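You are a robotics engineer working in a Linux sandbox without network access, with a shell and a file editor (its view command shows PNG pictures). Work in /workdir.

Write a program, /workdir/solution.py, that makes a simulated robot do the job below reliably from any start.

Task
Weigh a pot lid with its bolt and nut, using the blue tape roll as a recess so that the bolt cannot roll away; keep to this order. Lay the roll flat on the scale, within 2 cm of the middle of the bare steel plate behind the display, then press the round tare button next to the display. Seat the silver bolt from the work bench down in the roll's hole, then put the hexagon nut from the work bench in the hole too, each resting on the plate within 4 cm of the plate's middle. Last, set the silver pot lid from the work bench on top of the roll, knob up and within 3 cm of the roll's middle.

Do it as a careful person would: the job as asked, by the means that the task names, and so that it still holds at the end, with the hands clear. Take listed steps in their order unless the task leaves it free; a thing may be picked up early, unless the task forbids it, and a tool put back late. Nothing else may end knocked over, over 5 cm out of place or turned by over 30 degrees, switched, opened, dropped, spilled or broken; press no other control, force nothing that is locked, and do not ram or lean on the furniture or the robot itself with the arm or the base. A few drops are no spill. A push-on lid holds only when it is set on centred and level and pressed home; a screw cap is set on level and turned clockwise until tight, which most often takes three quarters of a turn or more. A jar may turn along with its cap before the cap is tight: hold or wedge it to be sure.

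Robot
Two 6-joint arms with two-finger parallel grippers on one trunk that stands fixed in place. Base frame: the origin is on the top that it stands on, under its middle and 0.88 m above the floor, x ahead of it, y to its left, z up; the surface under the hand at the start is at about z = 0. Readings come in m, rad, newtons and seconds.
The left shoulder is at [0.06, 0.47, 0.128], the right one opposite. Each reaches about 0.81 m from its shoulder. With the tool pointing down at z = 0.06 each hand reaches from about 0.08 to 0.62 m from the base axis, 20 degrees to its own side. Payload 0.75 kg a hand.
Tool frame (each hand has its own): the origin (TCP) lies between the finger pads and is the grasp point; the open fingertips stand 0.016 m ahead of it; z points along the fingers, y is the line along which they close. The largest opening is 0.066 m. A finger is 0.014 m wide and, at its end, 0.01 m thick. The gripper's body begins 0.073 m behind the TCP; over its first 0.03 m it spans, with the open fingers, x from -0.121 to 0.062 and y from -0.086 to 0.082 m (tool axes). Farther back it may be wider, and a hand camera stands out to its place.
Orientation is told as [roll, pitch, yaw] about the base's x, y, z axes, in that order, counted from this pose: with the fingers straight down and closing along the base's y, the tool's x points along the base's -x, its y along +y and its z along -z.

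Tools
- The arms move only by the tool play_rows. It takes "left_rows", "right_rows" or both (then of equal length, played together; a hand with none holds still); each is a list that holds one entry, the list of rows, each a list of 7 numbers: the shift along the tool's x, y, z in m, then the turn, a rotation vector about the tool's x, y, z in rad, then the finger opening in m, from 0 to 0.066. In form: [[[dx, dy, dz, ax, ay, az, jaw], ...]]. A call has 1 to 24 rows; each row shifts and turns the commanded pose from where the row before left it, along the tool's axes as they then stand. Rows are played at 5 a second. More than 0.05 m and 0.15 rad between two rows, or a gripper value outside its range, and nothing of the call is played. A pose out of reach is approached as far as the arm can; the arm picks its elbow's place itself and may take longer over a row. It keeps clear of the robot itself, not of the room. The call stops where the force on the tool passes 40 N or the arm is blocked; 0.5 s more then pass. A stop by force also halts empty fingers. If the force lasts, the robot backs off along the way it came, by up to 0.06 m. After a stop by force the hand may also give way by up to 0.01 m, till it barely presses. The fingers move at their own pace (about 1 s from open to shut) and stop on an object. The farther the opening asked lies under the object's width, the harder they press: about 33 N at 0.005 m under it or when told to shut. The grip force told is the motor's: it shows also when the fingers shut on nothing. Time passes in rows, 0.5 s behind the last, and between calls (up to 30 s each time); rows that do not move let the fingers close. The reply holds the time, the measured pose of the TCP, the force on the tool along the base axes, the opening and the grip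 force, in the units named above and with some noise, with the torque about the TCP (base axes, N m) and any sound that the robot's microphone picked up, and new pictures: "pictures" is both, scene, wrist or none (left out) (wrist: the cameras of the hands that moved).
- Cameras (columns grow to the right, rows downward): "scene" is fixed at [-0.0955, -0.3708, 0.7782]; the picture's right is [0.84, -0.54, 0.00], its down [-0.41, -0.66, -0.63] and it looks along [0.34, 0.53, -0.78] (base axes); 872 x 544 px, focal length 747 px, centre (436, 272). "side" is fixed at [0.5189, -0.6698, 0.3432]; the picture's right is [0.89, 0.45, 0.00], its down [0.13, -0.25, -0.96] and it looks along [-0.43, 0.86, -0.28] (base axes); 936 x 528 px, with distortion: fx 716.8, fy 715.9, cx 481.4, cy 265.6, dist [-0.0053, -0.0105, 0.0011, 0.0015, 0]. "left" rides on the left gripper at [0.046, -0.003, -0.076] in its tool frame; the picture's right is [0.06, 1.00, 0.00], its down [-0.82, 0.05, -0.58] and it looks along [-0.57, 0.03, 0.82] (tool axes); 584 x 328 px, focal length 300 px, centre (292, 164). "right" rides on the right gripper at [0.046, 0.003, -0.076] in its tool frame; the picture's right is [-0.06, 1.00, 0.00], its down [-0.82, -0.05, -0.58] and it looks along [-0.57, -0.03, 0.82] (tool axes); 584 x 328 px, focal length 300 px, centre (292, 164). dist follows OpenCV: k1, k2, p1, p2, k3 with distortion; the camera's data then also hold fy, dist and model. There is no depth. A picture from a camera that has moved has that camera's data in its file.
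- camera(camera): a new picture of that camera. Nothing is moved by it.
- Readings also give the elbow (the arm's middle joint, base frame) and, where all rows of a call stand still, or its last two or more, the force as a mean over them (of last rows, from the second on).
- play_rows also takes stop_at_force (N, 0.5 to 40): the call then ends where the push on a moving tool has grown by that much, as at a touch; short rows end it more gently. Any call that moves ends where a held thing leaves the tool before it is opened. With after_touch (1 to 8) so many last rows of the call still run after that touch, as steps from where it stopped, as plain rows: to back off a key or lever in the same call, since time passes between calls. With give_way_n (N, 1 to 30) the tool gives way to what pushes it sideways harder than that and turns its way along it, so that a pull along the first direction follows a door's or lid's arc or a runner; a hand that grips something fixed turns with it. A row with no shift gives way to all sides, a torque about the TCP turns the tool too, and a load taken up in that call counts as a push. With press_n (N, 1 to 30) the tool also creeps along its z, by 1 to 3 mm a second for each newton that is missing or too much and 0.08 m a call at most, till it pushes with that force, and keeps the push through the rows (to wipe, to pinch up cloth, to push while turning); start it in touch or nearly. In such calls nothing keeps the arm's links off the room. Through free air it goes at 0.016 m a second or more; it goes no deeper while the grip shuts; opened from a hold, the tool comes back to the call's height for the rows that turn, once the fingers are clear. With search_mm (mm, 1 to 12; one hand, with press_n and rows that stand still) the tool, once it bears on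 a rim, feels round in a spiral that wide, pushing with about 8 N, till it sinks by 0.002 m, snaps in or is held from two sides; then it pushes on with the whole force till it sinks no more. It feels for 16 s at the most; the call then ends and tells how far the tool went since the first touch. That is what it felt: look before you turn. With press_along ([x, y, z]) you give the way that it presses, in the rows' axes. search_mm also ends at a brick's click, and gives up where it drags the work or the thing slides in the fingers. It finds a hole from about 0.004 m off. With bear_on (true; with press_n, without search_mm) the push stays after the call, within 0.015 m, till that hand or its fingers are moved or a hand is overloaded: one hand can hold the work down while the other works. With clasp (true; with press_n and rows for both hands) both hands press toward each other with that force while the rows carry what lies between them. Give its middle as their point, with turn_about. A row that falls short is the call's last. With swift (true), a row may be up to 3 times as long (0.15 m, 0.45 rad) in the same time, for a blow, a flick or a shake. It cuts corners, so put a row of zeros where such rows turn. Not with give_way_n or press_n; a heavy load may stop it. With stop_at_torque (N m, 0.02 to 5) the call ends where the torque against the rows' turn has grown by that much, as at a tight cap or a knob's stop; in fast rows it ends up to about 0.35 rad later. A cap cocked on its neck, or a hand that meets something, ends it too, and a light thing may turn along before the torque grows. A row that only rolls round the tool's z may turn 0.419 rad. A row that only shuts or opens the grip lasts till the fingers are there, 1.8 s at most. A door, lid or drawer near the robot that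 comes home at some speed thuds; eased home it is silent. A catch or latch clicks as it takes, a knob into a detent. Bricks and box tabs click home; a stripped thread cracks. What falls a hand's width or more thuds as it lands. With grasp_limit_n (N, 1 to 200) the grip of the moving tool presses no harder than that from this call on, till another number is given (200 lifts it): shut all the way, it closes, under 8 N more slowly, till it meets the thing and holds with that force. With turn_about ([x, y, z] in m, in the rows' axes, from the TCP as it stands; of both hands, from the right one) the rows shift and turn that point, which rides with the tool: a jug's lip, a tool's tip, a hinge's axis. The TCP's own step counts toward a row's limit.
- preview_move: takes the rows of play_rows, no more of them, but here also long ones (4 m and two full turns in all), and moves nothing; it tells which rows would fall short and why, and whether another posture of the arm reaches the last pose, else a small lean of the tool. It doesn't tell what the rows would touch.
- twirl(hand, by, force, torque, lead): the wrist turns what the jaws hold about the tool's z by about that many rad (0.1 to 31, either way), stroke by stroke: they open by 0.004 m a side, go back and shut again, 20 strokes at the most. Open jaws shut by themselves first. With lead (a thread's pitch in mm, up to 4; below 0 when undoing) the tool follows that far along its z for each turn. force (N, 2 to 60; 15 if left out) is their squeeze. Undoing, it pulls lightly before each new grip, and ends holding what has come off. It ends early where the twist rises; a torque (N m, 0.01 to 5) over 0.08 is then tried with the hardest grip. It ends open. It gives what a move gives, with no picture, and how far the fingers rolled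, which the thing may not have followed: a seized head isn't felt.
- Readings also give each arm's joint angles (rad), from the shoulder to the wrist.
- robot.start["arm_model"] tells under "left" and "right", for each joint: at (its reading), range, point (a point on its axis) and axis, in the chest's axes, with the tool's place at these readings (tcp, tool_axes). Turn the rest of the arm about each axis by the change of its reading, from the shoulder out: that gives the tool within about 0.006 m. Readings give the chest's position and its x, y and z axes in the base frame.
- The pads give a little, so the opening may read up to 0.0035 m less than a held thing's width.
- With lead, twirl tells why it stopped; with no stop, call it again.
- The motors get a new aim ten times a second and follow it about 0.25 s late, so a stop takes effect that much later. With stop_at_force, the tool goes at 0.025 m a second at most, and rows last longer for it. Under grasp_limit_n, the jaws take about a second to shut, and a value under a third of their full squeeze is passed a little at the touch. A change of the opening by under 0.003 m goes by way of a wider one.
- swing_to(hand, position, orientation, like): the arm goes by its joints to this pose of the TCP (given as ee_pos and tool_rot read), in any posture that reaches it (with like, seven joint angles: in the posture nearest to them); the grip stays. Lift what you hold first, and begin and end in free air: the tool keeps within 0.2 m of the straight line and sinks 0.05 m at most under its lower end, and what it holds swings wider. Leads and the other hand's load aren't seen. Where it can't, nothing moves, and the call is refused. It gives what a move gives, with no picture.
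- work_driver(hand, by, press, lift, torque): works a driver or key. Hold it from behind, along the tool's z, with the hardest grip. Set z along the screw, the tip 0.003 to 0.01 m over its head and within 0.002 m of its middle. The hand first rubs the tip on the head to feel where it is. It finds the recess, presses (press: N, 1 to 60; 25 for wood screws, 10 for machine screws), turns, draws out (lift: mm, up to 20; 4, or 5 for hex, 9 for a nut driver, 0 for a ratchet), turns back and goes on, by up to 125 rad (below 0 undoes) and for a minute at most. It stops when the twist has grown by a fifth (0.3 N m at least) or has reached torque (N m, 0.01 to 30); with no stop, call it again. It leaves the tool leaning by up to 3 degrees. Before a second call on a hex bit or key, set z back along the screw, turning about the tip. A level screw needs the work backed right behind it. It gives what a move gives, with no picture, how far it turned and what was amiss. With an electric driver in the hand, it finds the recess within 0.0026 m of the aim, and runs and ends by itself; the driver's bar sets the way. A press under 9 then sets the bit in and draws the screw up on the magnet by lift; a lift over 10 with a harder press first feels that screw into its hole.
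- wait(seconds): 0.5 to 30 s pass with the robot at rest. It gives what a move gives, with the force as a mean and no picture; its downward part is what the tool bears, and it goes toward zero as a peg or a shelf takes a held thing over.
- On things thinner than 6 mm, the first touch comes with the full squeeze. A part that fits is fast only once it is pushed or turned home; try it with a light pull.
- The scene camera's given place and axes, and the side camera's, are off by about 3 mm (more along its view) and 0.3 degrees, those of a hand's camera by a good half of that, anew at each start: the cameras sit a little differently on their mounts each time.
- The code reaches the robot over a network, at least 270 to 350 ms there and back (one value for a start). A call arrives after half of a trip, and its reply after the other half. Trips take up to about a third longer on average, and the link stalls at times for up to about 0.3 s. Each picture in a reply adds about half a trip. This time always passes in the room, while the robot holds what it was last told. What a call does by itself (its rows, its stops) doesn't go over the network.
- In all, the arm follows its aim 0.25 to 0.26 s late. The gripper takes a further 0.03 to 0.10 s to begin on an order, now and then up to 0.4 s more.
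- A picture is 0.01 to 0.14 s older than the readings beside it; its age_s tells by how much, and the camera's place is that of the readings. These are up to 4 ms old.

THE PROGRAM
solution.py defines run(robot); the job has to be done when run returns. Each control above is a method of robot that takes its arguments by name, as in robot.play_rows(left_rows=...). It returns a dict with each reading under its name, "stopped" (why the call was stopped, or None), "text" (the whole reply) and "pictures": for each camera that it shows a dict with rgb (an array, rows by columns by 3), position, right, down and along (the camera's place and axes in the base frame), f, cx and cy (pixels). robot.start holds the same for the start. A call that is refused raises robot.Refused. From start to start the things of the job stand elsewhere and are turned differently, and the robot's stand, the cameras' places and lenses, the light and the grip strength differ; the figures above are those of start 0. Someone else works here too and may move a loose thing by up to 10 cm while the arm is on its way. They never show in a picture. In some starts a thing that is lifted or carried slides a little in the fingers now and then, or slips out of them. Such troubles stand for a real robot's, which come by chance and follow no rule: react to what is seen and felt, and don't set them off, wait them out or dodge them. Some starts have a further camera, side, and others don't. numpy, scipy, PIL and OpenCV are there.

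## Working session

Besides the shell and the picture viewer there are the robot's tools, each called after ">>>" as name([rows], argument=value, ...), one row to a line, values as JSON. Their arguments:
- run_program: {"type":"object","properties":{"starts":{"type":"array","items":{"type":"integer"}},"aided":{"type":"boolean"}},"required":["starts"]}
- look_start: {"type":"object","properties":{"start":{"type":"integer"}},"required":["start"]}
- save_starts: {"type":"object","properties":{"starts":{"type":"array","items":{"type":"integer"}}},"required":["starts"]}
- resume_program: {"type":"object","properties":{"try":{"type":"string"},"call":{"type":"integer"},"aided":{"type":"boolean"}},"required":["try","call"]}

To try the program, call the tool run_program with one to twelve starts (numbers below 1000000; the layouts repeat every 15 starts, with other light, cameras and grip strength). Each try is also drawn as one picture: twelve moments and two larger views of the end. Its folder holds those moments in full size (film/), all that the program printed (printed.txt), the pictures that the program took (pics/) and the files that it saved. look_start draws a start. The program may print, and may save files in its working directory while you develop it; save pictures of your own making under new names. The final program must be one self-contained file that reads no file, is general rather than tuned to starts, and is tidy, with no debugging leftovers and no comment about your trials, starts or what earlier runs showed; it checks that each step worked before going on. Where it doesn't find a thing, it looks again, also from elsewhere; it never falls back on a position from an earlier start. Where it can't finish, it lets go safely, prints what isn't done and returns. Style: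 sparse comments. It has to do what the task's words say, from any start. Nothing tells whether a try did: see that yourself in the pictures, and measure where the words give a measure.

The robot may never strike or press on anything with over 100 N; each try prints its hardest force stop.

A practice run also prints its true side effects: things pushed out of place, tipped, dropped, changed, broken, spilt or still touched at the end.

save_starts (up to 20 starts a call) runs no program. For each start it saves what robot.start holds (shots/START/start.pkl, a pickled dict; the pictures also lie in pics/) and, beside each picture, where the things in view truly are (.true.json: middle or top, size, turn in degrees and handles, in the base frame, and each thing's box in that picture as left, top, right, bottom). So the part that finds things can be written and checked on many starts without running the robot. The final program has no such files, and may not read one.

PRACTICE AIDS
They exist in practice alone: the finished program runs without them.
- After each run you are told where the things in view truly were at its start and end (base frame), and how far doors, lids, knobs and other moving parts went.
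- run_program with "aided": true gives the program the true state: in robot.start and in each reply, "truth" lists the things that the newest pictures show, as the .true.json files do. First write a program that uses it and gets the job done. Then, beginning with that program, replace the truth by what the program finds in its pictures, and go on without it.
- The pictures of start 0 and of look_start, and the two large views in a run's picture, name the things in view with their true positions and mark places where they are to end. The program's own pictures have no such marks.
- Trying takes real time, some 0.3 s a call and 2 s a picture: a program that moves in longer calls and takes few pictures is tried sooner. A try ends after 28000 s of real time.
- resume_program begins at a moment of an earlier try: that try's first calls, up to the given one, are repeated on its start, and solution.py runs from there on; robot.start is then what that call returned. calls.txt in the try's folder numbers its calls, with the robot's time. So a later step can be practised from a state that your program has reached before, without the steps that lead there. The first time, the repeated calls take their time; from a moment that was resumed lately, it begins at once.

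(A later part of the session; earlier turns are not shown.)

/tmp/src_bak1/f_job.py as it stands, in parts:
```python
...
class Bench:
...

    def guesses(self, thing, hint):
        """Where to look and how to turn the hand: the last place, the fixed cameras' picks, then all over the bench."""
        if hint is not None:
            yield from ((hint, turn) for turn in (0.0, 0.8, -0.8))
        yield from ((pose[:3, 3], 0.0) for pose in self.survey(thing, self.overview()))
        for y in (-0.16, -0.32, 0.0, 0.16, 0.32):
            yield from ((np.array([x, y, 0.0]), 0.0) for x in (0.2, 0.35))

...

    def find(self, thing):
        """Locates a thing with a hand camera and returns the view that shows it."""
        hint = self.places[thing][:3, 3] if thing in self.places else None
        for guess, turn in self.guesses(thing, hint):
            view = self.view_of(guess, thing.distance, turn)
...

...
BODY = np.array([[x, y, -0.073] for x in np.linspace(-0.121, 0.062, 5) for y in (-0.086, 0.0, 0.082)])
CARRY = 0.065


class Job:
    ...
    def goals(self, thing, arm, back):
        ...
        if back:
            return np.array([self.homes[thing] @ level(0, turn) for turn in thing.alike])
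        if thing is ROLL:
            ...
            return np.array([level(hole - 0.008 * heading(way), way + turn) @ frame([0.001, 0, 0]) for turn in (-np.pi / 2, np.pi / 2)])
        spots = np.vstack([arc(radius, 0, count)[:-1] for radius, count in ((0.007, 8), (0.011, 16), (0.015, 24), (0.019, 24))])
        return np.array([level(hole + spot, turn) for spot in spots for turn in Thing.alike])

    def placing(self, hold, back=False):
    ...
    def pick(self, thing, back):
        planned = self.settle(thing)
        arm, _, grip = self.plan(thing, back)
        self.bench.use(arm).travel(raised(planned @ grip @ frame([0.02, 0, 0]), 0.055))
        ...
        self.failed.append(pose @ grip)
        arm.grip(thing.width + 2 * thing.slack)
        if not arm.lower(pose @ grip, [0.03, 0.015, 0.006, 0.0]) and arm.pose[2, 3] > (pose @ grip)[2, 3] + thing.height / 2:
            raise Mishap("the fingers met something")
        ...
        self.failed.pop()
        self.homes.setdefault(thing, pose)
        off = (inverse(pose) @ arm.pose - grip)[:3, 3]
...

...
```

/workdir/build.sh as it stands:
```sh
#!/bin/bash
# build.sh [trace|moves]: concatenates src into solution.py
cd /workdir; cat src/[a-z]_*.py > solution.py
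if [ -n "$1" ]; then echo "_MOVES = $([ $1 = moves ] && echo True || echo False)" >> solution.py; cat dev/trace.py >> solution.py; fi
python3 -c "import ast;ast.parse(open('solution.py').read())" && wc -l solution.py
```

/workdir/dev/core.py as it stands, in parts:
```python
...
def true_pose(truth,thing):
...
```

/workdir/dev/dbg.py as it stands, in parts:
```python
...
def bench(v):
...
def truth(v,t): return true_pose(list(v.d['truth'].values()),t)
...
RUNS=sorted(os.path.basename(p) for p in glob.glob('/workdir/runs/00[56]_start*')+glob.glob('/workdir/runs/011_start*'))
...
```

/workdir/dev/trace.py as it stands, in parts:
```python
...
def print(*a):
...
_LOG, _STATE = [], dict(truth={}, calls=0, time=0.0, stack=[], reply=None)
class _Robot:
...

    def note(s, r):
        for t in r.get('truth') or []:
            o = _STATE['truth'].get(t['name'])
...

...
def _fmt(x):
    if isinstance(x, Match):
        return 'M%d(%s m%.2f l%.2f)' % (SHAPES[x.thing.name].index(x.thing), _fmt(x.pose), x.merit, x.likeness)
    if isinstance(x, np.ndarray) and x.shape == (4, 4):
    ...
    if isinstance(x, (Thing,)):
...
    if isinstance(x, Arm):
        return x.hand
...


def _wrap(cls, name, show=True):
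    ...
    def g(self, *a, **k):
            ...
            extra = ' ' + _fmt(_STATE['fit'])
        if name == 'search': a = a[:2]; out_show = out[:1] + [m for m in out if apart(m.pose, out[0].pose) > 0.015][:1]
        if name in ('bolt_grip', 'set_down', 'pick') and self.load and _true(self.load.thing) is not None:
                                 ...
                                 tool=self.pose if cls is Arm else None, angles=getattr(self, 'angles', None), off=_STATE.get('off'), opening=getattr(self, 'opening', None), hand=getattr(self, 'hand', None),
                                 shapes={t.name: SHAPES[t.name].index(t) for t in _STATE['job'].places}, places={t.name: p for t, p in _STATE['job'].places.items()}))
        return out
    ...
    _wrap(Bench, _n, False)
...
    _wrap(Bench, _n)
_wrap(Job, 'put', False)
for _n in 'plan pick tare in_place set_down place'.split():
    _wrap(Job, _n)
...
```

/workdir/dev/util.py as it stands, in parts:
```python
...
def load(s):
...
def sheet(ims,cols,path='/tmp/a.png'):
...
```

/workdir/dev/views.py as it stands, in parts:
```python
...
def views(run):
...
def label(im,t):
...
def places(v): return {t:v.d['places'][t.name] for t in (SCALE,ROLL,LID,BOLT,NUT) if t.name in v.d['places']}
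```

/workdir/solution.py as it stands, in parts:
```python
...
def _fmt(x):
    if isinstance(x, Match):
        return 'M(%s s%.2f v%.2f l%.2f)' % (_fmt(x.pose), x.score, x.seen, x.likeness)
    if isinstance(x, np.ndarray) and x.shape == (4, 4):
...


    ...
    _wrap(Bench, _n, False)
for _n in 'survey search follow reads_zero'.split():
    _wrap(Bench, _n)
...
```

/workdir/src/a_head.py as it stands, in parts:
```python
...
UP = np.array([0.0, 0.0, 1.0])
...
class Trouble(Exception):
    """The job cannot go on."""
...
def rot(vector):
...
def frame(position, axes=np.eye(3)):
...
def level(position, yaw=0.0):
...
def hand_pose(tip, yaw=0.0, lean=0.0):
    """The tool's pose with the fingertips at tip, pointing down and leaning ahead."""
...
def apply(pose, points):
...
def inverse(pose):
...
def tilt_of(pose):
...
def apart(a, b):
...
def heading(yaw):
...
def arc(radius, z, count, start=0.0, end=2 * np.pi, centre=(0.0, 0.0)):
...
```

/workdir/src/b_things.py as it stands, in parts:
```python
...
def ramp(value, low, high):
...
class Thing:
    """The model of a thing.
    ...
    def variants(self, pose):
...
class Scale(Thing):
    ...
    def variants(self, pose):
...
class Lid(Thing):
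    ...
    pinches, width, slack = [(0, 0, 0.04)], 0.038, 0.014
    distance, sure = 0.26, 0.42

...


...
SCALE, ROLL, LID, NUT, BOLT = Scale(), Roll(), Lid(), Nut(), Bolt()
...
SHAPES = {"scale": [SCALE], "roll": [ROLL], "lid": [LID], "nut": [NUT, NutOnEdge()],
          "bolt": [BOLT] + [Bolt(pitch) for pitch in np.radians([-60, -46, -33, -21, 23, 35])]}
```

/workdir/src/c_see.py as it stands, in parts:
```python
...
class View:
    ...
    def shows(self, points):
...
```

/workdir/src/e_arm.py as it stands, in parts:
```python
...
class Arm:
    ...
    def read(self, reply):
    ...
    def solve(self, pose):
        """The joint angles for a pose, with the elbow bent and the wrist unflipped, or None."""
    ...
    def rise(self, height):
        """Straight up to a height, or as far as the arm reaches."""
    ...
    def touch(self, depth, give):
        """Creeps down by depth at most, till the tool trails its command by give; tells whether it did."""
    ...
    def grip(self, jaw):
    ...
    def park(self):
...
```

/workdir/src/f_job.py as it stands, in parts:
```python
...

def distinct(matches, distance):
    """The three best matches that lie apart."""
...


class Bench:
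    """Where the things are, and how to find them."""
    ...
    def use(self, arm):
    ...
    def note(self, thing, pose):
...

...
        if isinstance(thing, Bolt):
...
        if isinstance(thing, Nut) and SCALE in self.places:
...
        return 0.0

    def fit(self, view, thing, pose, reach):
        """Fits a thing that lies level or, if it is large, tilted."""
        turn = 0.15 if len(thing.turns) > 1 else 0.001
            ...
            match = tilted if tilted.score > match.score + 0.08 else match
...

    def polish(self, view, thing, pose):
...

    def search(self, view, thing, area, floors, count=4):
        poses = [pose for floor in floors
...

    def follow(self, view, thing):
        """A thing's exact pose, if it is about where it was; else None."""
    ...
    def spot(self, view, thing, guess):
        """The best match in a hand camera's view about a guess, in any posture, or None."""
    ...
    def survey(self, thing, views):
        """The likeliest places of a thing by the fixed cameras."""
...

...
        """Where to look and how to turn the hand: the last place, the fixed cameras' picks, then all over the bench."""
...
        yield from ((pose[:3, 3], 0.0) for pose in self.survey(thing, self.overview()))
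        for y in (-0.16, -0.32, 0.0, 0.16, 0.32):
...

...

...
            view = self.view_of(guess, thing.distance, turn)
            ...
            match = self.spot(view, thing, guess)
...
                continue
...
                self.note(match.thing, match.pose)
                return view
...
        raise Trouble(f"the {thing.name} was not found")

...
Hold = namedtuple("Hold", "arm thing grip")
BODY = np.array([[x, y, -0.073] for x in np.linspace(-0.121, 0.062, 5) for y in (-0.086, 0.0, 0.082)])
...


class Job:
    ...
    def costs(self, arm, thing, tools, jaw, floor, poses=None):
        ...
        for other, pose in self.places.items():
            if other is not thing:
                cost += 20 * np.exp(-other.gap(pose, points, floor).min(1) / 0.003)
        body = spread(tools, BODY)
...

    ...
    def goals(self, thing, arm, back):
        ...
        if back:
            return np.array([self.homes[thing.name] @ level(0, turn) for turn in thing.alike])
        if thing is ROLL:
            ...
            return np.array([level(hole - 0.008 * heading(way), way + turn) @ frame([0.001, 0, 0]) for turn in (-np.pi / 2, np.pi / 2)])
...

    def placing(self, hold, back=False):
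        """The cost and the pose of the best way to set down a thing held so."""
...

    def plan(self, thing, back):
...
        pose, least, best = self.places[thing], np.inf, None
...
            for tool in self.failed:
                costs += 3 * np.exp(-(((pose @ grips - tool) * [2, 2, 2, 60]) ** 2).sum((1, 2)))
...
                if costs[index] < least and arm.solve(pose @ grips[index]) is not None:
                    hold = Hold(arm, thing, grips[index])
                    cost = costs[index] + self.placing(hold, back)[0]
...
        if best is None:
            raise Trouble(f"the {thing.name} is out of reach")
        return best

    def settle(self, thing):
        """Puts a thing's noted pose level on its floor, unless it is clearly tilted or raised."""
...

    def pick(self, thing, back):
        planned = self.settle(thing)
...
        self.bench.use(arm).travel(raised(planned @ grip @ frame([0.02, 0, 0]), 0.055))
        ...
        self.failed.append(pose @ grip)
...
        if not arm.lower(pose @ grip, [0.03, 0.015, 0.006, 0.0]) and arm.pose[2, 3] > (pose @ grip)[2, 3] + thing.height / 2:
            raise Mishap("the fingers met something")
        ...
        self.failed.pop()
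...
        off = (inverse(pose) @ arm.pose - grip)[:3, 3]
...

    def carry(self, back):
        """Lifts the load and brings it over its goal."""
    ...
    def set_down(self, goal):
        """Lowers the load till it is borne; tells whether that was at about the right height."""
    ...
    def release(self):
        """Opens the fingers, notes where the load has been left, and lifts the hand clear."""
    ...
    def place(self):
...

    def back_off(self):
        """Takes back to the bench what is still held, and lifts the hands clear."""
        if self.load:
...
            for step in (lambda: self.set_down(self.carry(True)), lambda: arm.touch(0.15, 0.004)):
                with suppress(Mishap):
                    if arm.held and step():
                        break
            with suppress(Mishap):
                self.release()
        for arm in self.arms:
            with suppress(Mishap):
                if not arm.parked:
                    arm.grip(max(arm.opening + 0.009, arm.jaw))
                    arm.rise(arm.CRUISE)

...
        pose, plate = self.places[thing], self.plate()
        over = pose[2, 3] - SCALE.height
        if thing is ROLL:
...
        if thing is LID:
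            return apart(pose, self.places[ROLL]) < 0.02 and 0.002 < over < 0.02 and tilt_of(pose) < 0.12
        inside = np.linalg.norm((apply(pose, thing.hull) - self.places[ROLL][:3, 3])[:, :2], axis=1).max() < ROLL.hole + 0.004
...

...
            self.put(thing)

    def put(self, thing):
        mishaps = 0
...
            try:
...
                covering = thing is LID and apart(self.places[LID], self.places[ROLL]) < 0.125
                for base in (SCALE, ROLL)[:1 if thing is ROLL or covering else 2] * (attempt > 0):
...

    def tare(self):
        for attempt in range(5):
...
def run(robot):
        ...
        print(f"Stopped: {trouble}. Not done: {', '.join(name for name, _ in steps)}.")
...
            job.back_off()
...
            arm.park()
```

```bash
cd /workdir; python3 - <<'E'
def sub(path, a, b):
    s=open(path).read(); assert s.count(a)==1,(path,a,s.count(a))
    open(path,'w').write(s.replace(a,b))
f='src/f_job.py'
sub(f,'''        if isinstance(thing, Nut) and SCALE in self.places:
            free[np.linalg.norm(points - apply(self.places[SCALE], SCALE.button), axis=-1) < 0.012] = -1
''','')
sub(f,'''        if isinstance(thing, Bolt):
            # It cannot pass through another thing, nor stand propped without one.
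            room = self.room(thing, apply(match.pose, thing.body), match.pose[2, 3]).min()
            doubt = ramp(-room, -0.003, 0.001) + thing.propped * (0.2 + ramp(room, 0.008, 0.014))
            match = match._replace(merit=match.merit * (1 - 0.35 * doubt))
        return match
''','''        return match._replace(merit=match.merit * (1 - 0.35 * self.doubt(thing, match.pose)))
''')
sub(f,'''    def fit(self, view, thing, pose, reach):
''','''    def doubt(self, thing, pose):
        """A bolt can't pass through things or stand unpropped; the scale's button and digits resemble a nut."""
        if isinstance(thing, Bolt):
            room, overlap = (self.room(thing, apply(pose, thing.body) - drop, pose[2, 3]).min() for drop in (0, UP))
            return ramp(room, 0.003, -0.001) + thing.propped * (0.3 + max(ramp(room, 0.008, 0.014), ramp(overlap, 0.001, 0.005)))
        if isinstance(thing, Nut) and SCALE in self.places:
            x, y, _ = apply(inverse(self.places[SCALE]), pose[:3, 3]) - SCALE.button
            return 1.5 * (np.hypot(x, y) < 0.008) + 0.6 * (abs(x) < 0.012 and 0.02 < y < 0.09)
        return 0.0

    def fit(self, view, thing, pose, reach):
''')
sub(f,'''    def guesses(self, thing, hint):
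        """Where to look and how to turn the hand: the last place, the fixed cameras' picks, then all over the bench."""
        if hint is not None:
            yield from ((hint[:3, 3], turn) for turn in (0.0, 0.8, -0.8))
''','''    def guesses(self, thing, hints, first):
        """Where to look and how to turn the hand: the last place, the fixed cameras' picks, then all over the bench."""
        yield from product([hint[:3, 3] for hint in hints], np.roll([0.0, 0.8, -0.8], -first))
''')
sub(f,'''    def find(self, thing):
        """Locates a thing with a hand camera and returns the view that shows it."""
        for guess, turn in self.guesses(thing, self.places.get(self.shape(thing))):''','''    def find(self, thing, first=0):
        """Locates a thing with a hand camera and returns the view that shows it; first varies the side to look from."""
        hints = [self.places[shape] for shape in SHAPES[thing.name] if shape in self.places]
        for guess, turn in self.guesses(thing, hints[:1], first):''')
sub(f,'''            if match and match.merit > match.thing.sure:
                self.note(match.thing, match.pose)
                return view
''','''            if match is None:
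                continue
            expected = any(apart(match.pose, hint) < 0.006 for hint in hints)
            if match.merit > (min(match.thing.sure, 0.48) if expected else match.thing.sure):
                self.note(match.thing, match.pose)
                return view
            hints += [match.pose] * (match.merit > 0.42)
''')
sub(f,'''return np.array([self.homes[thing] @ level(0, turn)''','''return np.array([self.homes[thing.name] @ level(0, turn)''')
sub(f,'''self.homes.setdefault(thing, pose)''','''self.homes.setdefault(thing.name, pose)''')
sub(f,'''        spots = np.vstack([arc(radius, 0, count)[:-1] for radius, count in ((0.007, 8), (0.011, 16), (0.015, 24), (0.019, 24))])
        return np.array([level(hole + spot, turn) for spot in spots for turn in Thing.alike])
''','''        spots = hole + np.vstack([arc(radius, 0, count)[:-1] for radius, count in ((0.007, 8), (0.011, 16), (0.015, 24), (0.019, 24))])
        spots = spots[np.linalg.norm(spots - self.plate()[:3, 3], axis=1) < 0.031]
        return np.array([level(spot, turn) for spot in spots for turn in Thing.alike])
''')
sub(f,'''            if other is not thing:
                cost += 20''','''            if other is not thing:
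                cost += 20''')
old=open(f).read()
a=old.index('    def plan(self, thing, back):'); b=old.index('    def settle(self, thing):')
new='''    def plan(self, thing, back):
        """The best hold and opening for both taking and placing; grasps that have failed are avoided."""
        pose, least, best = self.places[thing], np.inf, None
        leans = np.radians([0, 8, 16, 24] + [-8] * thing.small)
        for arm, slack, pinch, lean in product(self.arms, (thing.slack, thing.slack / 2), thing.pinches, leans):
            tip, jaw = pinch + UP * 0.005 * abs(lean), thing.width + 2 * slack
            grips = np.array([hand_pose(tip if thing.small else rot(UP * turn) @ tip, turn, lean) for turn in thing.alike])
            costs = self.costs(arm, thing, pose @ grips, jaw, pose[2, 3])
            costs += 100 * abs(pinch[0] - thing.pinches[0][0]) + 2 * (slack < thing.slack)
            for tool in self.failed:
                costs += 3 * np.exp(-(((pose @ grips - tool) * [2, 2, 2, 60]) ** 2).sum((1, 2)))
            for index in np.argsort(costs)[:2 if len(grips) == 2 else 1]:
                if costs[index] < least and arm.solve(pose @ grips[index]) is not None:
                    hold = Hold(arm, thing, grips[index])
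                    cost = costs[index] + self.placing(hold, back)[0]
                    least, best = (cost, (hold, jaw)) if cost < least else (least, best)
        if best is None:
            raise Trouble(f"the {thing.name} is out of reach")
        return best

'''
open(f,'w').write(old[:a]+new+old[b:])
sub(f,"arm, _, grip = self.plan(thing, back)","(arm, _, grip), jaw = self.plan(thing, back)")
sub(f,"        arm.grip(thing.width + 2 * thing.slack)\n","        arm.grip(jaw)\n")
old=open(f).read()
a=old.index('    def back_off(self):'); b=old.index('    def tare(self):')
new='''    def back_off(self):
        """Takes back to the bench what is still held, and lifts the hands clear."""
        if self.load:
            arm = self.load.arm
            for step in (lambda: self.set_down(self.carry(True)), lambda: arm.touch(0.15, 0.004)):
                with suppress(Mishap):
                    if arm.held and step():
                        break
            with suppress(Mishap):
                self.release()
        for arm in self.arms:
            with suppress(Mishap):
                if not arm.parked:
                    arm.grip(max(arm.opening + 0.009, arm.jaw))
                    arm.rise(arm.CRUISE)

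    def in_place(self, thing, slack=0.0):
        pose, plate = self.places[thing], self.plate()
        over = pose[2, 3] - SCALE.height
        if thing is ROLL:
            return apart(pose, plate) < 0.013 + slack and abs(over) < 0.005 + slack and tilt_of(pose) < 0.08 + 10 * slack
        if thing is LID:
            return apart(pose, self.places[ROLL]) < 0.02 and 0.002 < over < 0.02 and tilt_of(pose) < 0.12
        inside = np.linalg.norm((apply(pose, thing.hull) - self.places[ROLL][:3, 3])[:, :2], axis=1).max() < ROLL.hole + 0.004
        return inside and not thing.propped and apart(pose, plate) < 0.036 and abs(over) < 0.006

    def restore(self):
        """Brings a displaced roll back to the middle and sees to what was in it."""
        print("roll: it has been displaced")
        seated, self.bench.seated = self.bench.seated, []
        for thing in [ROLL, *seated]:
            self.put(thing)

    def put(self, thing):
        mishaps = 0
        for attempt in range(TRIES + 1):
            try:
                view = self.bench.find(thing, mishaps)
                shape = self.bench.shape(thing)
                covering = thing is LID and apart(self.places[LID], self.places[ROLL]) < 0.125
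                for base in (SCALE, ROLL)[:1 if thing is ROLL or covering else 2] * (attempt > 0):
                    if self.bench.follow(view, base) is None:
                        self.bench.find(base)
                if thing is not ROLL and not covering and not self.in_place(ROLL, 0.005):
                    self.restore()
                elif self.in_place(shape):
                    self.bench.seated += [thing] * thing.small
                    return
                elif attempt < TRIES:
                    back = covering or shape.propped
                    self.pick(shape, back)
                    self.back_off() if back else self.place()
            except Mishap as mishap:
                print(f"{thing.name}: {mishap}")
                mishaps += 1
                self.back_off()
        raise Trouble(f"the {thing.name} could not be put in its place")

'''
open(f,'w').write(old[:a]+new+old[b:])
sub(f,"CARRY = 0.065\n","CARRY, TRIES = 0.065, 12\n")
sub(f,'''        job.back_off()
    job.bench.use(None)''','''        with suppress(robot.Refused):
            job.back_off()
    for arm in job.arms:
        with suppress(Mishap, robot.Refused):
            arm.park()''')
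t='dev/trace.py'
sub(t,"'M(%s s%.2f v%.2f l%.2f)' % (_fmt(x.pose), x.score, x.seen, x.likeness)","'M%d(%s m%.2f l%.2f)' % (SHAPES[x.thing.name].index(x.thing), _fmt(x.pose), x.merit, x.likeness)")
sub(t,"        return x.name\n","        return x.name + (str(SHAPES[x.name].index(x)) if x.odd else '')\n")
sub(t,"for _n in 'survey search follow reads_zero'.split():","for _n in 'survey spot follow reads_zero'.split():")
sub(t,"self.homes[thing]","self.homes[thing.name]")
sub(t,"places={t.name: p for t, p in _STATE['job'].places.items()}","shapes={t.name: SHAPES[t.name].index(t) for t in _STATE['job'].places}, places={t.name: p for t, p in _STATE['job'].places.items()}")
E
grep -n "lid" runs/012_*/trace.txt | grep -v MOVED | grep -B8 -A6 "no longer" | cut -c1-230 | head -60
```

```text
runs/012_start5/trace.txt:175:268 search V45 lid -> (M([354.5 82.4 9.8 y0 t7] s0.40 v1.00 l1.00) M([306.2 465.4 -0.4 y0 t0] s0.35 v1.00 l1.00)) true [335.0 64.0 31.0 y-156 t0] t22
runs/012_start5/trace.txt:176:268 search V46 lid -> (M([248.9 481.5 5.6 y-0 t6] s0.45 v0.77 l1.00) M([307.7 54.9 0.1 y-0 t0] s0.32 v1.00 l1.00)) true [335.0 64.0 31.0 y-156 t0] t22
runs/012_start5/trace.txt:177:268 survey lid (V45 V46) -> ([248.9 481.5 0.0 y-0 t0] [354.5 82.4 0.0 y0 t0] [306.2 465.4 0.0 y0 t0]) true [335.0 64.0 31.0 y-156 t0] t22
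runs/012_start5/trace.txt:178:270 search V47 lid -> (M([266.9 455.6 -4.8 y-0 t12] s0.29 v0.86 l1.00)) true [335.0 64.0 31.0 y-156 t0] t22
runs/012_start5/trace.txt:179:272 search V48 lid -> (M([333.0 52.9 25.5 y0 t14] s0.48 v0.84 l1.00)) true [335.0 64.0 31.0 y-156 t0] t22
runs/012_start5/trace.txt:181:272 in_place lid -> False true [335.0 64.0 31.0 y-156 t0] t22
runs/012_start5/trace.txt:182:272 plan lid True -> (left lid [0.0 0.0 56.0 y-90 lean0]) true [335.0 64.0 31.0 y-156 t0] t22
runs/012_start5/trace.txt:183:274 follow V49 lid -> None M([333.1 58.4 31.2 y0 t17] s0.40 v0.59 l1.00) true [335.0 64.0 31.0 y-156 t0] t22
runs/012_start5/trace.txt:184:274 pick lid True !! it is no longer there
runs/012_start5/trace.txt:185:lid: it is no longer there
runs/012_start5/trace.txt:187:276 search V50 lid -> (M([333.4 52.2 19.1 y1 t14] s0.42 v0.83 l1.00)) true [335.0 64.0 31.0 y-156 t0] t22
runs/012_start5/trace.txt:189:276 in_place lid -> False true [335.0 64.0 31.0 y-156 t0] t22
runs/012_start5/trace.txt:190:276 plan lid True -> (left lid [0.0 0.0 56.0 y-90 lean0]) true [335.0 64.0 31.0 y-156 t0] t22
runs/012_start5/trace.txt:191:278 follow V51 lid -> [332.9 54.0 35.1 y1 t22] M([332.9 54.0 35.1 y1 t22] s0.72 v0.61 l1.00) true [335.0 64.0 31.0 y-156 t0] t22
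runs/012_start5/trace.txt:193:283 pick lid True -> None grip [0.0 0.0 55.7 y-90 lean0] o37.3 true [335.0 64.0 31.0 y-156 t0] t22
runs/012_start5/trace.txt:194:   SLIDE 286 metal lid [ 1.   5.6 27.2 21. ] [ 0.9  5.8 27.2  1. ] o37.3
runs/012_start5/trace.txt:198:298 search V52 lid -> (M([375.5 161.6 2.4 y-0 t0] s0.84 v0.82 l1.00) M([345.4 39.4 14.9 y0 t7] s0.35 v0.36 l1.00)) true [381.0 164.0 0.0 y-155 t0] t0
runs/012_start5/trace.txt:204:302 in_place lid -> False true [381.0 164.0 0.0 y-155 t0] t0
runs/012_start5/trace.txt:205:302 plan lid False -> (left lid [-6.5 0.0 56.7 y0 lean24]) true [381.0 164.0 0.0 y-155 t0] t0
runs/012_start5/trace.txt:207:305 follow V55 lid -> None M([378.5 165.5 -0.4 y-0 t0] s0.18 v0.65 l1.00) true [326.0 168.0 0.0 y-157 t0] t0
runs/012_start5/trace.txt:208:305 pick lid False !! it is no longer there
runs/012_start5/trace.txt:209:lid: it is no longer there
runs/012_start5/trace.txt:210:308 search V56 lid -> (M([320.3 166.3 2.4 y-0 t0] s0.80 v0.64 l1.00) M([338.5 44.7 16.5 y0 t0] s0.28 v0.39 l1.00)) true [326.0 168.0 0.0 y-157 t0] t0
runs/012_start5/trace.txt:216:312 in_place lid -> False true [326.0 168.0 0.0 y-157 t0] t0
runs/012_start5/trace.txt:217:312 plan lid False -> (left lid [-1.1 4.3 56.8 y-75 lean16]) true [326.0 168.0 0.0 y-157 t0] t0
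runs/012_start5/trace.txt:218:315 follow V59 lid -> [320.2 167.1 2.7 y-0 t0] M([320.2 167.1 2.7 y-0 t0] s0.68 v0.61 l1.00) true [326.0 168.0 0.0 y-157 t0] t0
runs/012_start5/trace.txt:220:320 pick lid False -> None grip [-1.3 4.8 55.2 y-75 lean16] o36.9 true [325.0 168.0 0.0 y-157 t0] t0
runs/012_start5/trace.txt:226:335 search V60 lid -> (M([313.5 -34.8 29.0 y0 t0] s0.71 v0.82 l1.00)) true [320.0 -33.0 27.0 y-171 t0] t0
```

```bash
cd /workdir/dev; grep -h "true .* t[0-9]\{1,2\}$" ../runs/012_*/trace.txt ../runs/006_start1/printed.txt | grep -E "search|follow" | grep -E " (lid|roll) " | grep -vE " t[0-3]$" | cut -c1-60,120-220 | head -5; cat > t20.py <<'E'
from dbg import *
import sys
base={t:list(t.jitters) for t in (ROLL,LID)}
opts={'none':[], 't.2':[frame(0.008*UP,rot(0.2*heading(a))) for a in np.radians(np.arange(0,360,60))],
 't.15+.3':[frame(h*UP,rot(t*heading(a+t*3.5))) for a in np.radians(np.arange(0,360,60)) for t,h in((.15,.005),(.3,.015))]}
for run in ['006_start1','012_start5','012_start7','012_start13','012_start16']:
    V=views(run)
    v5=[v for v in V if 'scale' in v.d['places'] and 'roll' in v.d['places']][0]
    off=(places(v5)[SCALE]-truth(v5,SCALE))[:3,3]*[1,1,0]
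    for k,v in enumerate(V):
      for thing in (ROLL,LID):
        tr=v.d['truth'].get(NAMES[thing.name])
        if not v.d['hand'] or not ('put:'+thing.name in v.d['tag']) or tr is None or tr['tilt']<3: continue
        c=tr['centre']+off
        if not v.shows(c[None])[0]: continue
        out=[]
        for n,j in opts.items():
            thing.jitters=base[thing]+j; b=bench(v); t0=time.time()
            m=b.spot(v,thing,c) if 'pick' not in v.d['tag'] else b.polish(v,thing,b.places[thing])
            out.append('%s m%.2f t%.0f e%s %.1fs'%(n,m.merit,np.degrees(tilt_of(m.pose)),((apply(m.pose,UP*thing.height/2)-c)*1e3).round().astype(int),time.time()-t0))
        print(run,k,thing.name,v.d['tag'].split('/')[-1],'t',tr['tilt'],' | '.join(out),flush=True)
E
python3 t20.py
```

```text
47 search V14 roll -> (M([318.7 -171.3 9.6 y-0 t9] s0.95 v0.rue [325.0 -169.0 9.5 y-161 t0] t10
50 follow V15 roll -> [319.3 -173.2 9.1 y-0 t9] M([319.3 -17-161 t0] t10
48 search V14 roll -> (M([311.6 -141.4 12.4 y-0 t12] s0.93 v
51 follow V15 roll -> [311.7 -143.6 12.3 y-0 t13] M([311.7 -2.5 y-52 t0] t13
243 search V39 lid -> (M([359.6 109.5 12.6 y-0 t7] s0.82 v0.
006_start1 13 roll pick:roll t 18 none m0.92 t17 e[3 0 0] 0.1s | t.2 m0.92 t17 e[3 0 0] 0.1s | t.15+.3 m0.92 t17 e[3 0 0] 0.1s
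006_start1 14 roll find:roll t 18 none m0.93 t18 e[1 0 0] 0.3s | t.2 m0.93 t17 e[1 0 1] 0.3s | t.15+.3 m0.93 t17 e[1 0 1] 0.5s
006_start1 15 roll pick:roll t 18 none m0.89 t17 e[ 3 -1  0] 0.1s | t.2 m0.89 t17 e[ 3 -1  0] 0.1s | t.15+.3 m0.89 t17 e[ 3 -1  0] 0.1s
006_start1 16 roll find:roll t 18 none m0.92 t17 e[1 1 0] 0.3s | t.2 m0.92 t17 e[1 1 0] 0.4s | t.15+.3 m0.93 t17 e[1 1 0] 0.5s
006_start1 17 roll pick:roll t 18 none m0.92 t17 e[3 0 0] 0.1s | t.2 m0.92 t17 e[3 0 0] 0.1s | t.15+.3 m0.92 t17 e[3 0 0] 0.1s
006_start1 18 roll find:roll t 18 none m0.93 t17 e[1 1 0] 0.3s | t.2 m0.93 t17 e[1 1 0] 0.4s | t.15+.3 m0.93 t17 e[1 0 1] 0.5s
006_start1 19 roll pick:roll t 18 none m0.90 t17 e[ 3  0 -1] 0.1s | t.2 m0.90 t17 e[ 3  0 -1] 0.1s | t.15+.3 m0.90 t17 e[ 3  0 -1] 0.1s
006_start1 20 roll find:roll t 18 none m0.93 t17 e[1 1 0] 0.3s | t.2 m0.93 t17 e[1 1 0] 0.4s | t.15+.3 m0.93 t17 e[1 1 0] 0.4s
006_start1 21 roll pick:roll t 18 none m0.92 t17 e[ 3 -1  0] 0.1s | t.2 m0.92 t17 e[ 3 -1  0] 0.1s | t.15+.3 m0.92 t17 e[ 3 -1  0] 0.1s
006_start1 22 roll find:roll t 18 none m0.93 t17 e[1 0 0] 0.3s | t.2 m0.93 t17 e[1 0 0] 0.4s | t.15+.3 m0.93 t17 e[1 0 0] 0.5s
006_start1 23 roll pick:roll t 18 none m0.91 t17 e[ 2 -1  0] 0.1s | t.2 m0.91 t17 e[ 2 -1  0] 0.1s | t.15+.3 m0.91 t17 e[ 2 -1  0] 0.1s
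006_start1 24 roll find:roll t 18 none m0.93 t17 e[1 0 0] 0.3s | t.2 m0.93 t17 e[1 0 0] 0.4s | t.15+.3 m0.93 t17 e[1 0 0] 0.5s
006_start1 25 roll pick:roll t 18 none m0.92 t17 e[3 0 0] 0.1s | t.2 m0.92 t17 e[3 0 0] 0.1s | t.15+.3 m0.92 t17 e[3 0 0] 0.1s
006_start1 26 roll find:roll t 18 none m0.92 t17 e[2 0 0] 0.3s | t.2 m0.92 t17 e[1 0 0] 0.4s | t.15+.3 m0.93 t17 e[1 0 0] 0.6s
012_start5 14 roll find:roll t 13 none m0.93 t12 e[1 1 0] 0.2s | t.2 m0.94 t12 e[1 1 0] 0.3s | t.15+.3 m0.95 t11 e[1 1 0] 0.4s
012_start5 15 roll pick:roll t 13 none m0.92 t13 e[ 1 -2  0] 0.1s | t.2 m0.92 t13 e[ 1 -2  0] 0.1s | t.15+.3 m0.92 t13 e[ 1 -2  0] 0.2s
012_start5 39 lid find:lid t 7 none m0.82 t7 e[2 0 2] 0.3s | t.2 m0.83 t7 e[2 0 2] 0.4s | t.15+.3 m0.83 t7 e[2 0 2] 0.5s
012_start5 41 lid pick:lid t 7 none m0.69 t7 e[2 1 3] 0.1s | t.2 m0.69 t7 e[2 1 3] 0.1s | t.15+.3 m0.70 t7 e[2 1 3] 0.2s
012_start5 42 lid find:lid t 22 none m0.39 t6 e[  2 -29 -21] 0.4s | t.2 m0.39 t13 e[ -4 -29 -21] 0.5s | t.15+.3 m0.39 t6 e[  2 -29 -21] 0.5s
012_start5 43 lid find:lid t 22 none m0.51 t17 e[ 1 -5 -6] 0.3s | t.2 m0.80 t22 e[1 1 2] 0.4s | t.15+.3 m0.80 t22 e[1 1 2] 0.5s
012_start5 44 lid find:lid t 22 none m0.40 t0 e[ -3 -23 -32] 0.3s | t.2 m0.40 t0 e[ -3 -23 -32] 0.4s | t.15+.3 m0.65 t19 e[ 4 -2  1] 0.6s
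012_start5 48 lid find:lid t 22 none m0.48 t14 e[ 3 -2 -7] 0.3s | t.2 m0.79 t22 e[1 2 2] 0.5s | t.15+.3 m0.79 t22 e[1 2 2] 0.7s
012_start5 49 lid pick:lid t 22 none m0.40 t17 e[ 1  4 -1] 0.1s | t.2 m0.62 t23 e[-1  3  2] 0.2s | t.15+.3 m0.72 t22 e[1 2 2] 0.2s
012_start5 50 lid find:lid t 22 none m0.73 t22 e[1 1 2] 0.3s | t.2 m0.74 t22 e[0 1 2] 0.4s | t.15+.3 m0.74 t22 e[0 1 2] 0.6s
012_start5 51 lid pick:lid t 22 none m0.72 t22 e[1 2 2] 0.1s | t.2 m0.72 t22 e[1 2 2] 0.1s | t.15+.3 m0.72 t22 e[1 2 2] 0.2s
012_start7 16 roll find:roll t 12 none m0.97 t12 e[1 1 0] 0.3s | t.2 m0.97 t12 e[1 1 0] 0.3s | t.15+.3 m0.97 t12 e[1 1 0] 0.4s
012_start7 17 roll pick:roll t 12 none m0.92 t12 e[2 0 0] 0.1s | t.2 m0.92 t12 e[2 0 0] 0.1s | t.15+.3 m0.92 t12 e[2 0 0] 0.2s
012_start13 14 roll find:roll t 10 none m0.95 t9 e[2 2 0] 0.3s | t.2 m0.96 t9 e[2 2 0] 0.4s | t.15+.3 m0.96 t9 e[2 2 0] 0.6s
012_start13 15 roll pick:roll t 10 none m0.93 t9 e[ 2  0 -1] 0.1s | t.2 m0.93 t9 e[ 2  0 -1] 0.1s | t.15+.3 m0.93 t9 e[ 2  0 -1] 0.2s
```

```bash
cd /workdir; python3 - <<'E'
def sub(path, a, b):
    s=open(path).read(); assert s.count(a)==1,(path,a,s.count(a))
    open(path,'w').write(s.replace(a,b))
f='src/f_job.py'
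old=open(f).read()
a=old.index('    def fit(self, view, thing, pose, reach):'); b=old.index('    def search(self, view, thing, area')
new='''    def fit(self, view, thing, pose, reach, tilts=TILTS[:1]):
        """Fits a thing that lies level or, if it is large, tilted."""
        turn = 0.15 if len(thing.turns) > 1 else 0.001
        match = view.fit(thing, pose, [0.004, 0.004, 0.002, 0.006, 0.006, turn], reach)
        if thing in (ROLL, LID) and match.likeness > 0.5:
            tilted = max((view.fit(thing, match.pose @ tilt, [0.01, 0.01, 0.01, 0.15, 0.15, turn], 8) for tilt in tilts), key=merit)
            match = tilted if tilted.score > match.score + 0.08 else match
        return match._replace(merit=match.merit * (1 - 0.35 * self.doubt(thing, match.pose)))

    def polish(self, view, thing, pose):
        best = max((self.fit(view, thing, variant @ jitter, 3 if thing.small else 6)
                    for variant in thing.variants(pose) for jitter in thing.jitters), key=merit)
        for _ in range(2 * (thing in (ROLL, LID))):
            tilted = self.fit(view, thing, best.pose, 3, TILTS)
            best = tilted if tilted.merit > best.merit + 0.05 else best
        return best

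'''
open(f,'w').write(old[:a]+new+old[b:])
sub(f,'''def distinct(matches, distance):''','''TILTS = [np.eye(4)] + [frame(UP * 0.025 * tilt, rot(tilt * heading(yaw + 3.5 * tilt)))
                       for tilt in (0.15, 0.3) for yaw in np.radians(np.arange(0, 360, 60))]


def distinct(matches, distance):''')
E
cd dev; sed -i "s/^opts=.*/opts={'new':[]}/; /^ 't.15/d; s/\['006_start1',/[/" t20.py; python3 t20.py
```

```text
012_start5 14 roll find:roll t 13 new m0.93 t12 e[1 1 0] 0.5s
012_start5 15 roll pick:roll t 13 new m0.92 t13 e[ 1 -2  0] 0.2s
012_start5 39 lid find:lid t 7 new m0.82 t7 e[2 0 2] 0.6s
012_start5 41 lid pick:lid t 7 new m0.69 t7 e[2 1 3] 0.2s
012_start5 42 lid find:lid t 22 new m0.39 t6 e[  2 -29 -21] 0.6s
012_start5 43 lid find:lid t 22 new m0.82 t22 e[1 1 2] 0.7s
012_start5 44 lid find:lid t 22 new m0.40 t0 e[ -3 -23 -32] 0.7s
012_start5 48 lid find:lid t 22 new m0.79 t22 e[0 2 2] 0.6s
012_start5 49 lid pick:lid t 22 new m0.61 t23 e[0 4 1] 0.2s
012_start5 50 lid find:lid t 22 new m0.74 t22 e[1 1 2] 0.6s
012_start5 51 lid pick:lid t 22 new m0.72 t22 e[1 2 2] 0.2s
012_start7 16 roll find:roll t 12 new m0.97 t12 e[1 1 0] 0.4s
012_start7 17 roll pick:roll t 12 new m0.92 t12 e[2 0 0] 0.2s
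012_start13 14 roll find:roll t 10 new m0.95 t9 e[2 2 0] 0.4s
012_start13 15 roll pick:roll t 10 new m0.93 t9 e[ 2  0 -1] 0.2s
```

```bash
cd /workdir; python3 - <<'E'
import re,glob,collections,numpy as np
D=collections.defaultdict(list)
for f in glob.glob('runs/01[12]*/trace.txt')+glob.glob('runs/006*/printed.txt'):
    for l in open(f):
        m=re.match(r'\d+ (follow|search) V(\d+) (\w+) -> .*?M\(\[(\S+) (\S+) (\S+) .*?s(\S+) v(\S+) l([\d.]+)\).* true \[(\S+) (\S+) ',l)
        if m:
            op,k,n,x,y,z,s,v,li,tx,ty=m.groups(); s,v,li=map(float,(s,v,li))
            e=np.hypot(float(x)-float(tx),float(y)-float(ty))
            whole=min(1,(v/.78)**2 if n in('nut','bolt') else v/.38)
            D[n,op,'fixed' if op=='search' and int(k) in (0,1,10,11) else 'hand','ok' if e<12 else 'bad'].append(s*(.3+.7*li)*whole)
for k in sorted(D): print(k,len(D[k]),np.round(np.sort(D[k])[:8] if k[3]=='ok' else np.sort(D[k])[::-1][:8],2))
E
```

```text
('bolt', 'follow', 'hand', 'bad') 11 [0.51 0.4  0.33 0.32 0.32 0.31 0.3  0.29]
('bolt', 'follow', 'hand', 'ok') 42 [0.11 0.2  0.25 0.38 0.4  0.4  0.4  0.41]
('bolt', 'search', 'fixed', 'bad') 6 [0.71 0.7  0.57 0.51 0.48 0.31]
('bolt', 'search', 'fixed', 'ok') 30 [0.47 0.48 0.49 0.5  0.53 0.53 0.54 0.54]
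('bolt', 'search', 'hand', 'bad') 15 [0.75 0.55 0.53 0.53 0.52 0.5  0.47 0.46]
('bolt', 'search', 'hand', 'ok') 64 [0.42 0.42 0.46 0.49 0.52 0.53 0.55 0.56]
('lid', 'follow', 'hand', 'bad') 1 [0.18]
('lid', 'follow', 'hand', 'ok') 84 [0.04 0.4  0.42 0.51 0.51 0.52 0.52 0.53]
('lid', 'search', 'fixed', 'bad') 3 [0.8  0.6  0.58]
('lid', 'search', 'fixed', 'ok') 33 [0.6  0.64 0.64 0.69 0.69 0.72 0.73 0.73]
('lid', 'search', 'hand', 'bad') 6 [0.45 0.4  0.39 0.38 0.37 0.29]
('lid', 'search', 'hand', 'ok') 27 [0.42 0.48 0.67 0.67 0.67 0.68 0.69 0.71]
('nut', 'follow', 'hand', 'ok') 24 [0.07 0.11 0.21 0.22 0.35 0.65 0.73 0.81]
('nut', 'search', 'fixed', 'bad') 9 [0.89 0.64 0.55 0.54 0.49 0.46 0.44 0.44]
('nut', 'search', 'fixed', 'ok') 27 [0.38 0.43 0.69 0.71 0.74 0.74 0.76 0.76]
('nut', 'search', 'hand', 'bad') 27 [0.51 0.5  0.48 0.43 0.42 0.4  0.37 0.37]
('nut', 'search', 'hand', 'ok') 44 [0.32 0.4  0.42 0.42 0.43 0.43 0.45 0.58]
('roll', 'follow', 'hand', 'bad') 2 [0.04 0.04]
('roll', 'follow', 'hand', 'ok') 274 [0.   0.   0.   0.   0.04 0.1  0.11 0.13]
('roll', 'search', 'fixed', 'bad') 1 [0.15]
('roll', 'search', 'fixed', 'ok') 39 [0.44 0.7  0.8  0.8  0.81 0.82 0.83 0.84]
('roll', 'search', 'hand', 'ok') 54 [0.79 0.86 0.92 0.92 0.93 0.93 0.93 0.93]
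('scale', 'follow', 'hand', 'ok') 228 [0.33 0.34 0.45 0.46 0.56 0.56 0.58 0.59]
('scale', 'search', 'fixed', 'bad') 2 [0.68 0.62]
('scale', 'search', 'fixed', 'ok') 34 [0.61 0.62 0.63 0.64 0.66 0.67 0.67 0.71]
('scale', 'search', 'hand', 'bad') 1 [0.64]
('scale', 'search', 'hand', 'ok') 3 [0.76 0.88 0.88]
```

```bash
cd /workdir; sed -i 's/distance, sure = 0.26, 0.42/distance, sure = 0.26, 0.5/' src/b_things.py; cd dev; cat > t21.py <<'E'
from dbg import *
import sys
# survey with the scene camera alone, on the overview pictures of runs
for run in RUNS+['012_start16']:
    V=[v for v in views(run) if not v.d['hand'] and v.dist is None][:2]
    n=int(run.split('start')[1]); d,T=load(n); out=[]
    b=Bench(None,[])
    for thing in (SCALE,ROLL,LID,BOLT,NUT):
        v=V[0] if thing is SCALE or len(V)<2 else V[1]
        f=b.survey(thing,[v]); t=true_pose(list(T.values()),thing)
        if f: b.places[thing]=f[0]
        out.append('%s %s'%(thing.name,[int(apart(p,t)*1e3) for p in f]))
    print(run,' '.join(out),flush=True)
E
python3 t21.py; ls ../shots
```

```text
005_start0 scale [3, 183] roll [] lid [4, 301] bolt [3, 628] nut [3, 309]
006_start1 scale [9, 489, 568] roll [7] lid [6, 308] bolt [4, 762] nut [10, 293, 510]
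006_start2 scale [5, 168] roll [6] lid [4, 328] bolt [1, 234] nut [3]
006_start3 scale [12, 173] roll [] lid [13, 323] bolt [738, 13, 550] nut [13]
006_start4 scale [8] roll [4] lid [4] bolt [4, 657] nut [6]
011_start10 scale [7, 182] roll [6] lid [8, 373] bolt [7, 777] nut [8, 313]
011_start11 scale [7, 175] roll [7] lid [5, 402] bolt [22] nut [9, 800, 580]
011_start12 scale [5] roll [4] lid [5, 342, 372] bolt [6, 667, 697] nut [4, 362]
011_start13 scale [4, 545, 504] roll [4] lid [4, 320] bolt [4, 726] nut [3]
011_start14 scale [4, 176] roll [5] lid [6, 354] bolt [5, 662] nut [6]
011_start5 scale [7, 184] roll [5] lid [3, 364] bolt [7, 623] nut [6, 360]
011_start6 scale [3] roll [3] lid [2, 311] bolt [3, 850, 635] nut [2, 406]
011_start7 scale [9, 172] roll [6] lid [8, 343, 351] bolt [0, 697] nut [5, 272]
011_start8 scale [3, 192, 169] roll [1] lid [3, 335, 388] bolt [7, 214] nut [1]
011_start9 scale [9, 192] roll [6] lid [9, 344] bolt [5, 782, 641] nut [5]
012_start16 scale [4, 168, 200] roll [0, 707] lid [2] bolt [0, 767, 548] nut [3, 279]
0
1
10
11
12
13
14
15
16
17
18
19
2
3
4
5
6
7
8
9
```

```bash
cd /workdir/dev; python3 - <<'E'
from dbg import *
ims=[]
for run in ['005_start0','006_start3','011_start11','011_start8']:
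    V=[v for v in views(run) if not v.d['hand'] and v.dist is None][:2]
    ims.append(label(cv2.resize(V[-1].rgb,(600,375),interpolation=cv2.INTER_AREA),run))
sheet(ims,2)
E
```

```text
(no output)
```

View /tmp/a.png

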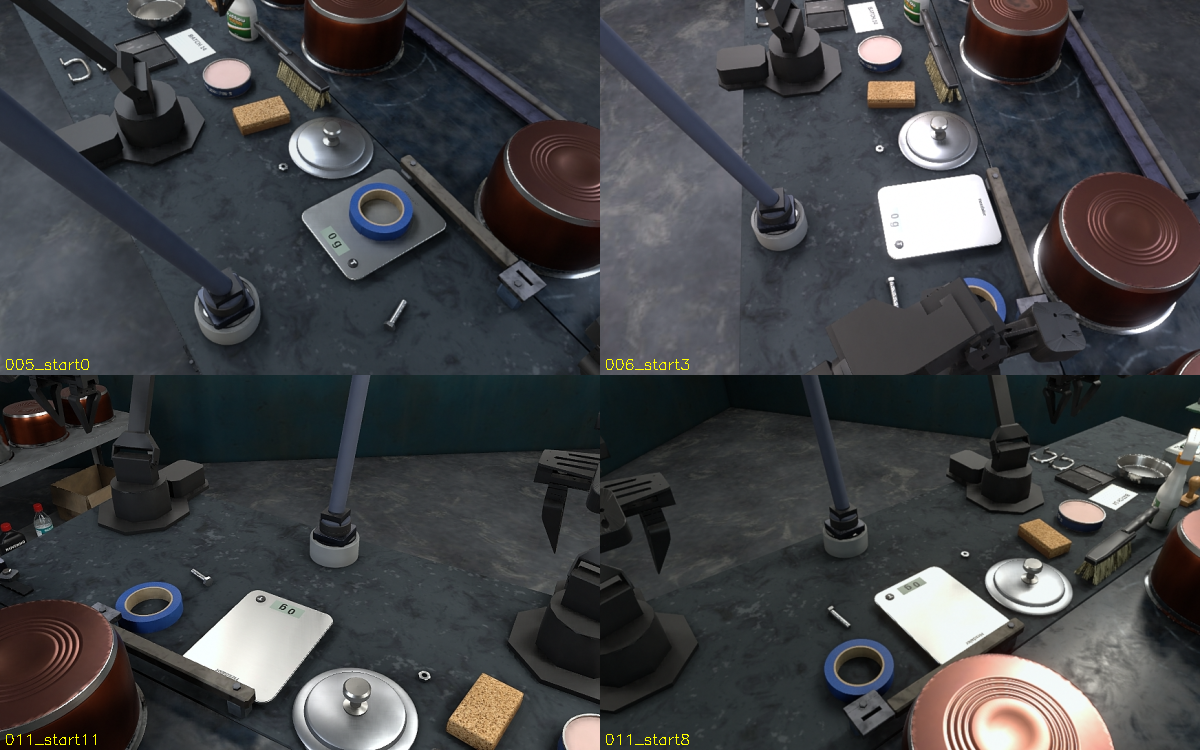

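```bash
cd /workdir; python3 - <<'E'
def sub(path, a, b):
    s=open(path).read(); assert s.count(a)==1,(path,a,s.count(a))
    open(path,'w').write(s.replace(a,b))
t='dev/trace.py'
sub(t,'''    def note(s, r):
''','''        if np.random.default_rng().random() < globals().get('_NOSIDE', 0):
            s.start = dict(s.start, pictures={k: v for k, v in s.start['pictures'].items() if k != 'side'})
        print('CAMERAS', *s.start['pictures'])

    def note(s, r):
''')
sub(t,"for _n in 'plan pick tare in_place set_down place'.split():","for _n in 'plan pick tare in_place set_down place restore'.split():")
sub(t,"        if name == 'search': a = a[:2];","        if name == 'spot': a = a[:2]\n        if name == 'search': a = a[:2];")
E
./build.sh trace; cat >> solution.py <<'E'
_NOSIDE = 0.5
_DROPS={'bolt':[(.055,.085),(.02,.06),(.0,.05)],'nut':[(.055,.08),(.01,.055),(0,.03)]}
E
```

```text
1374 solution.py
```

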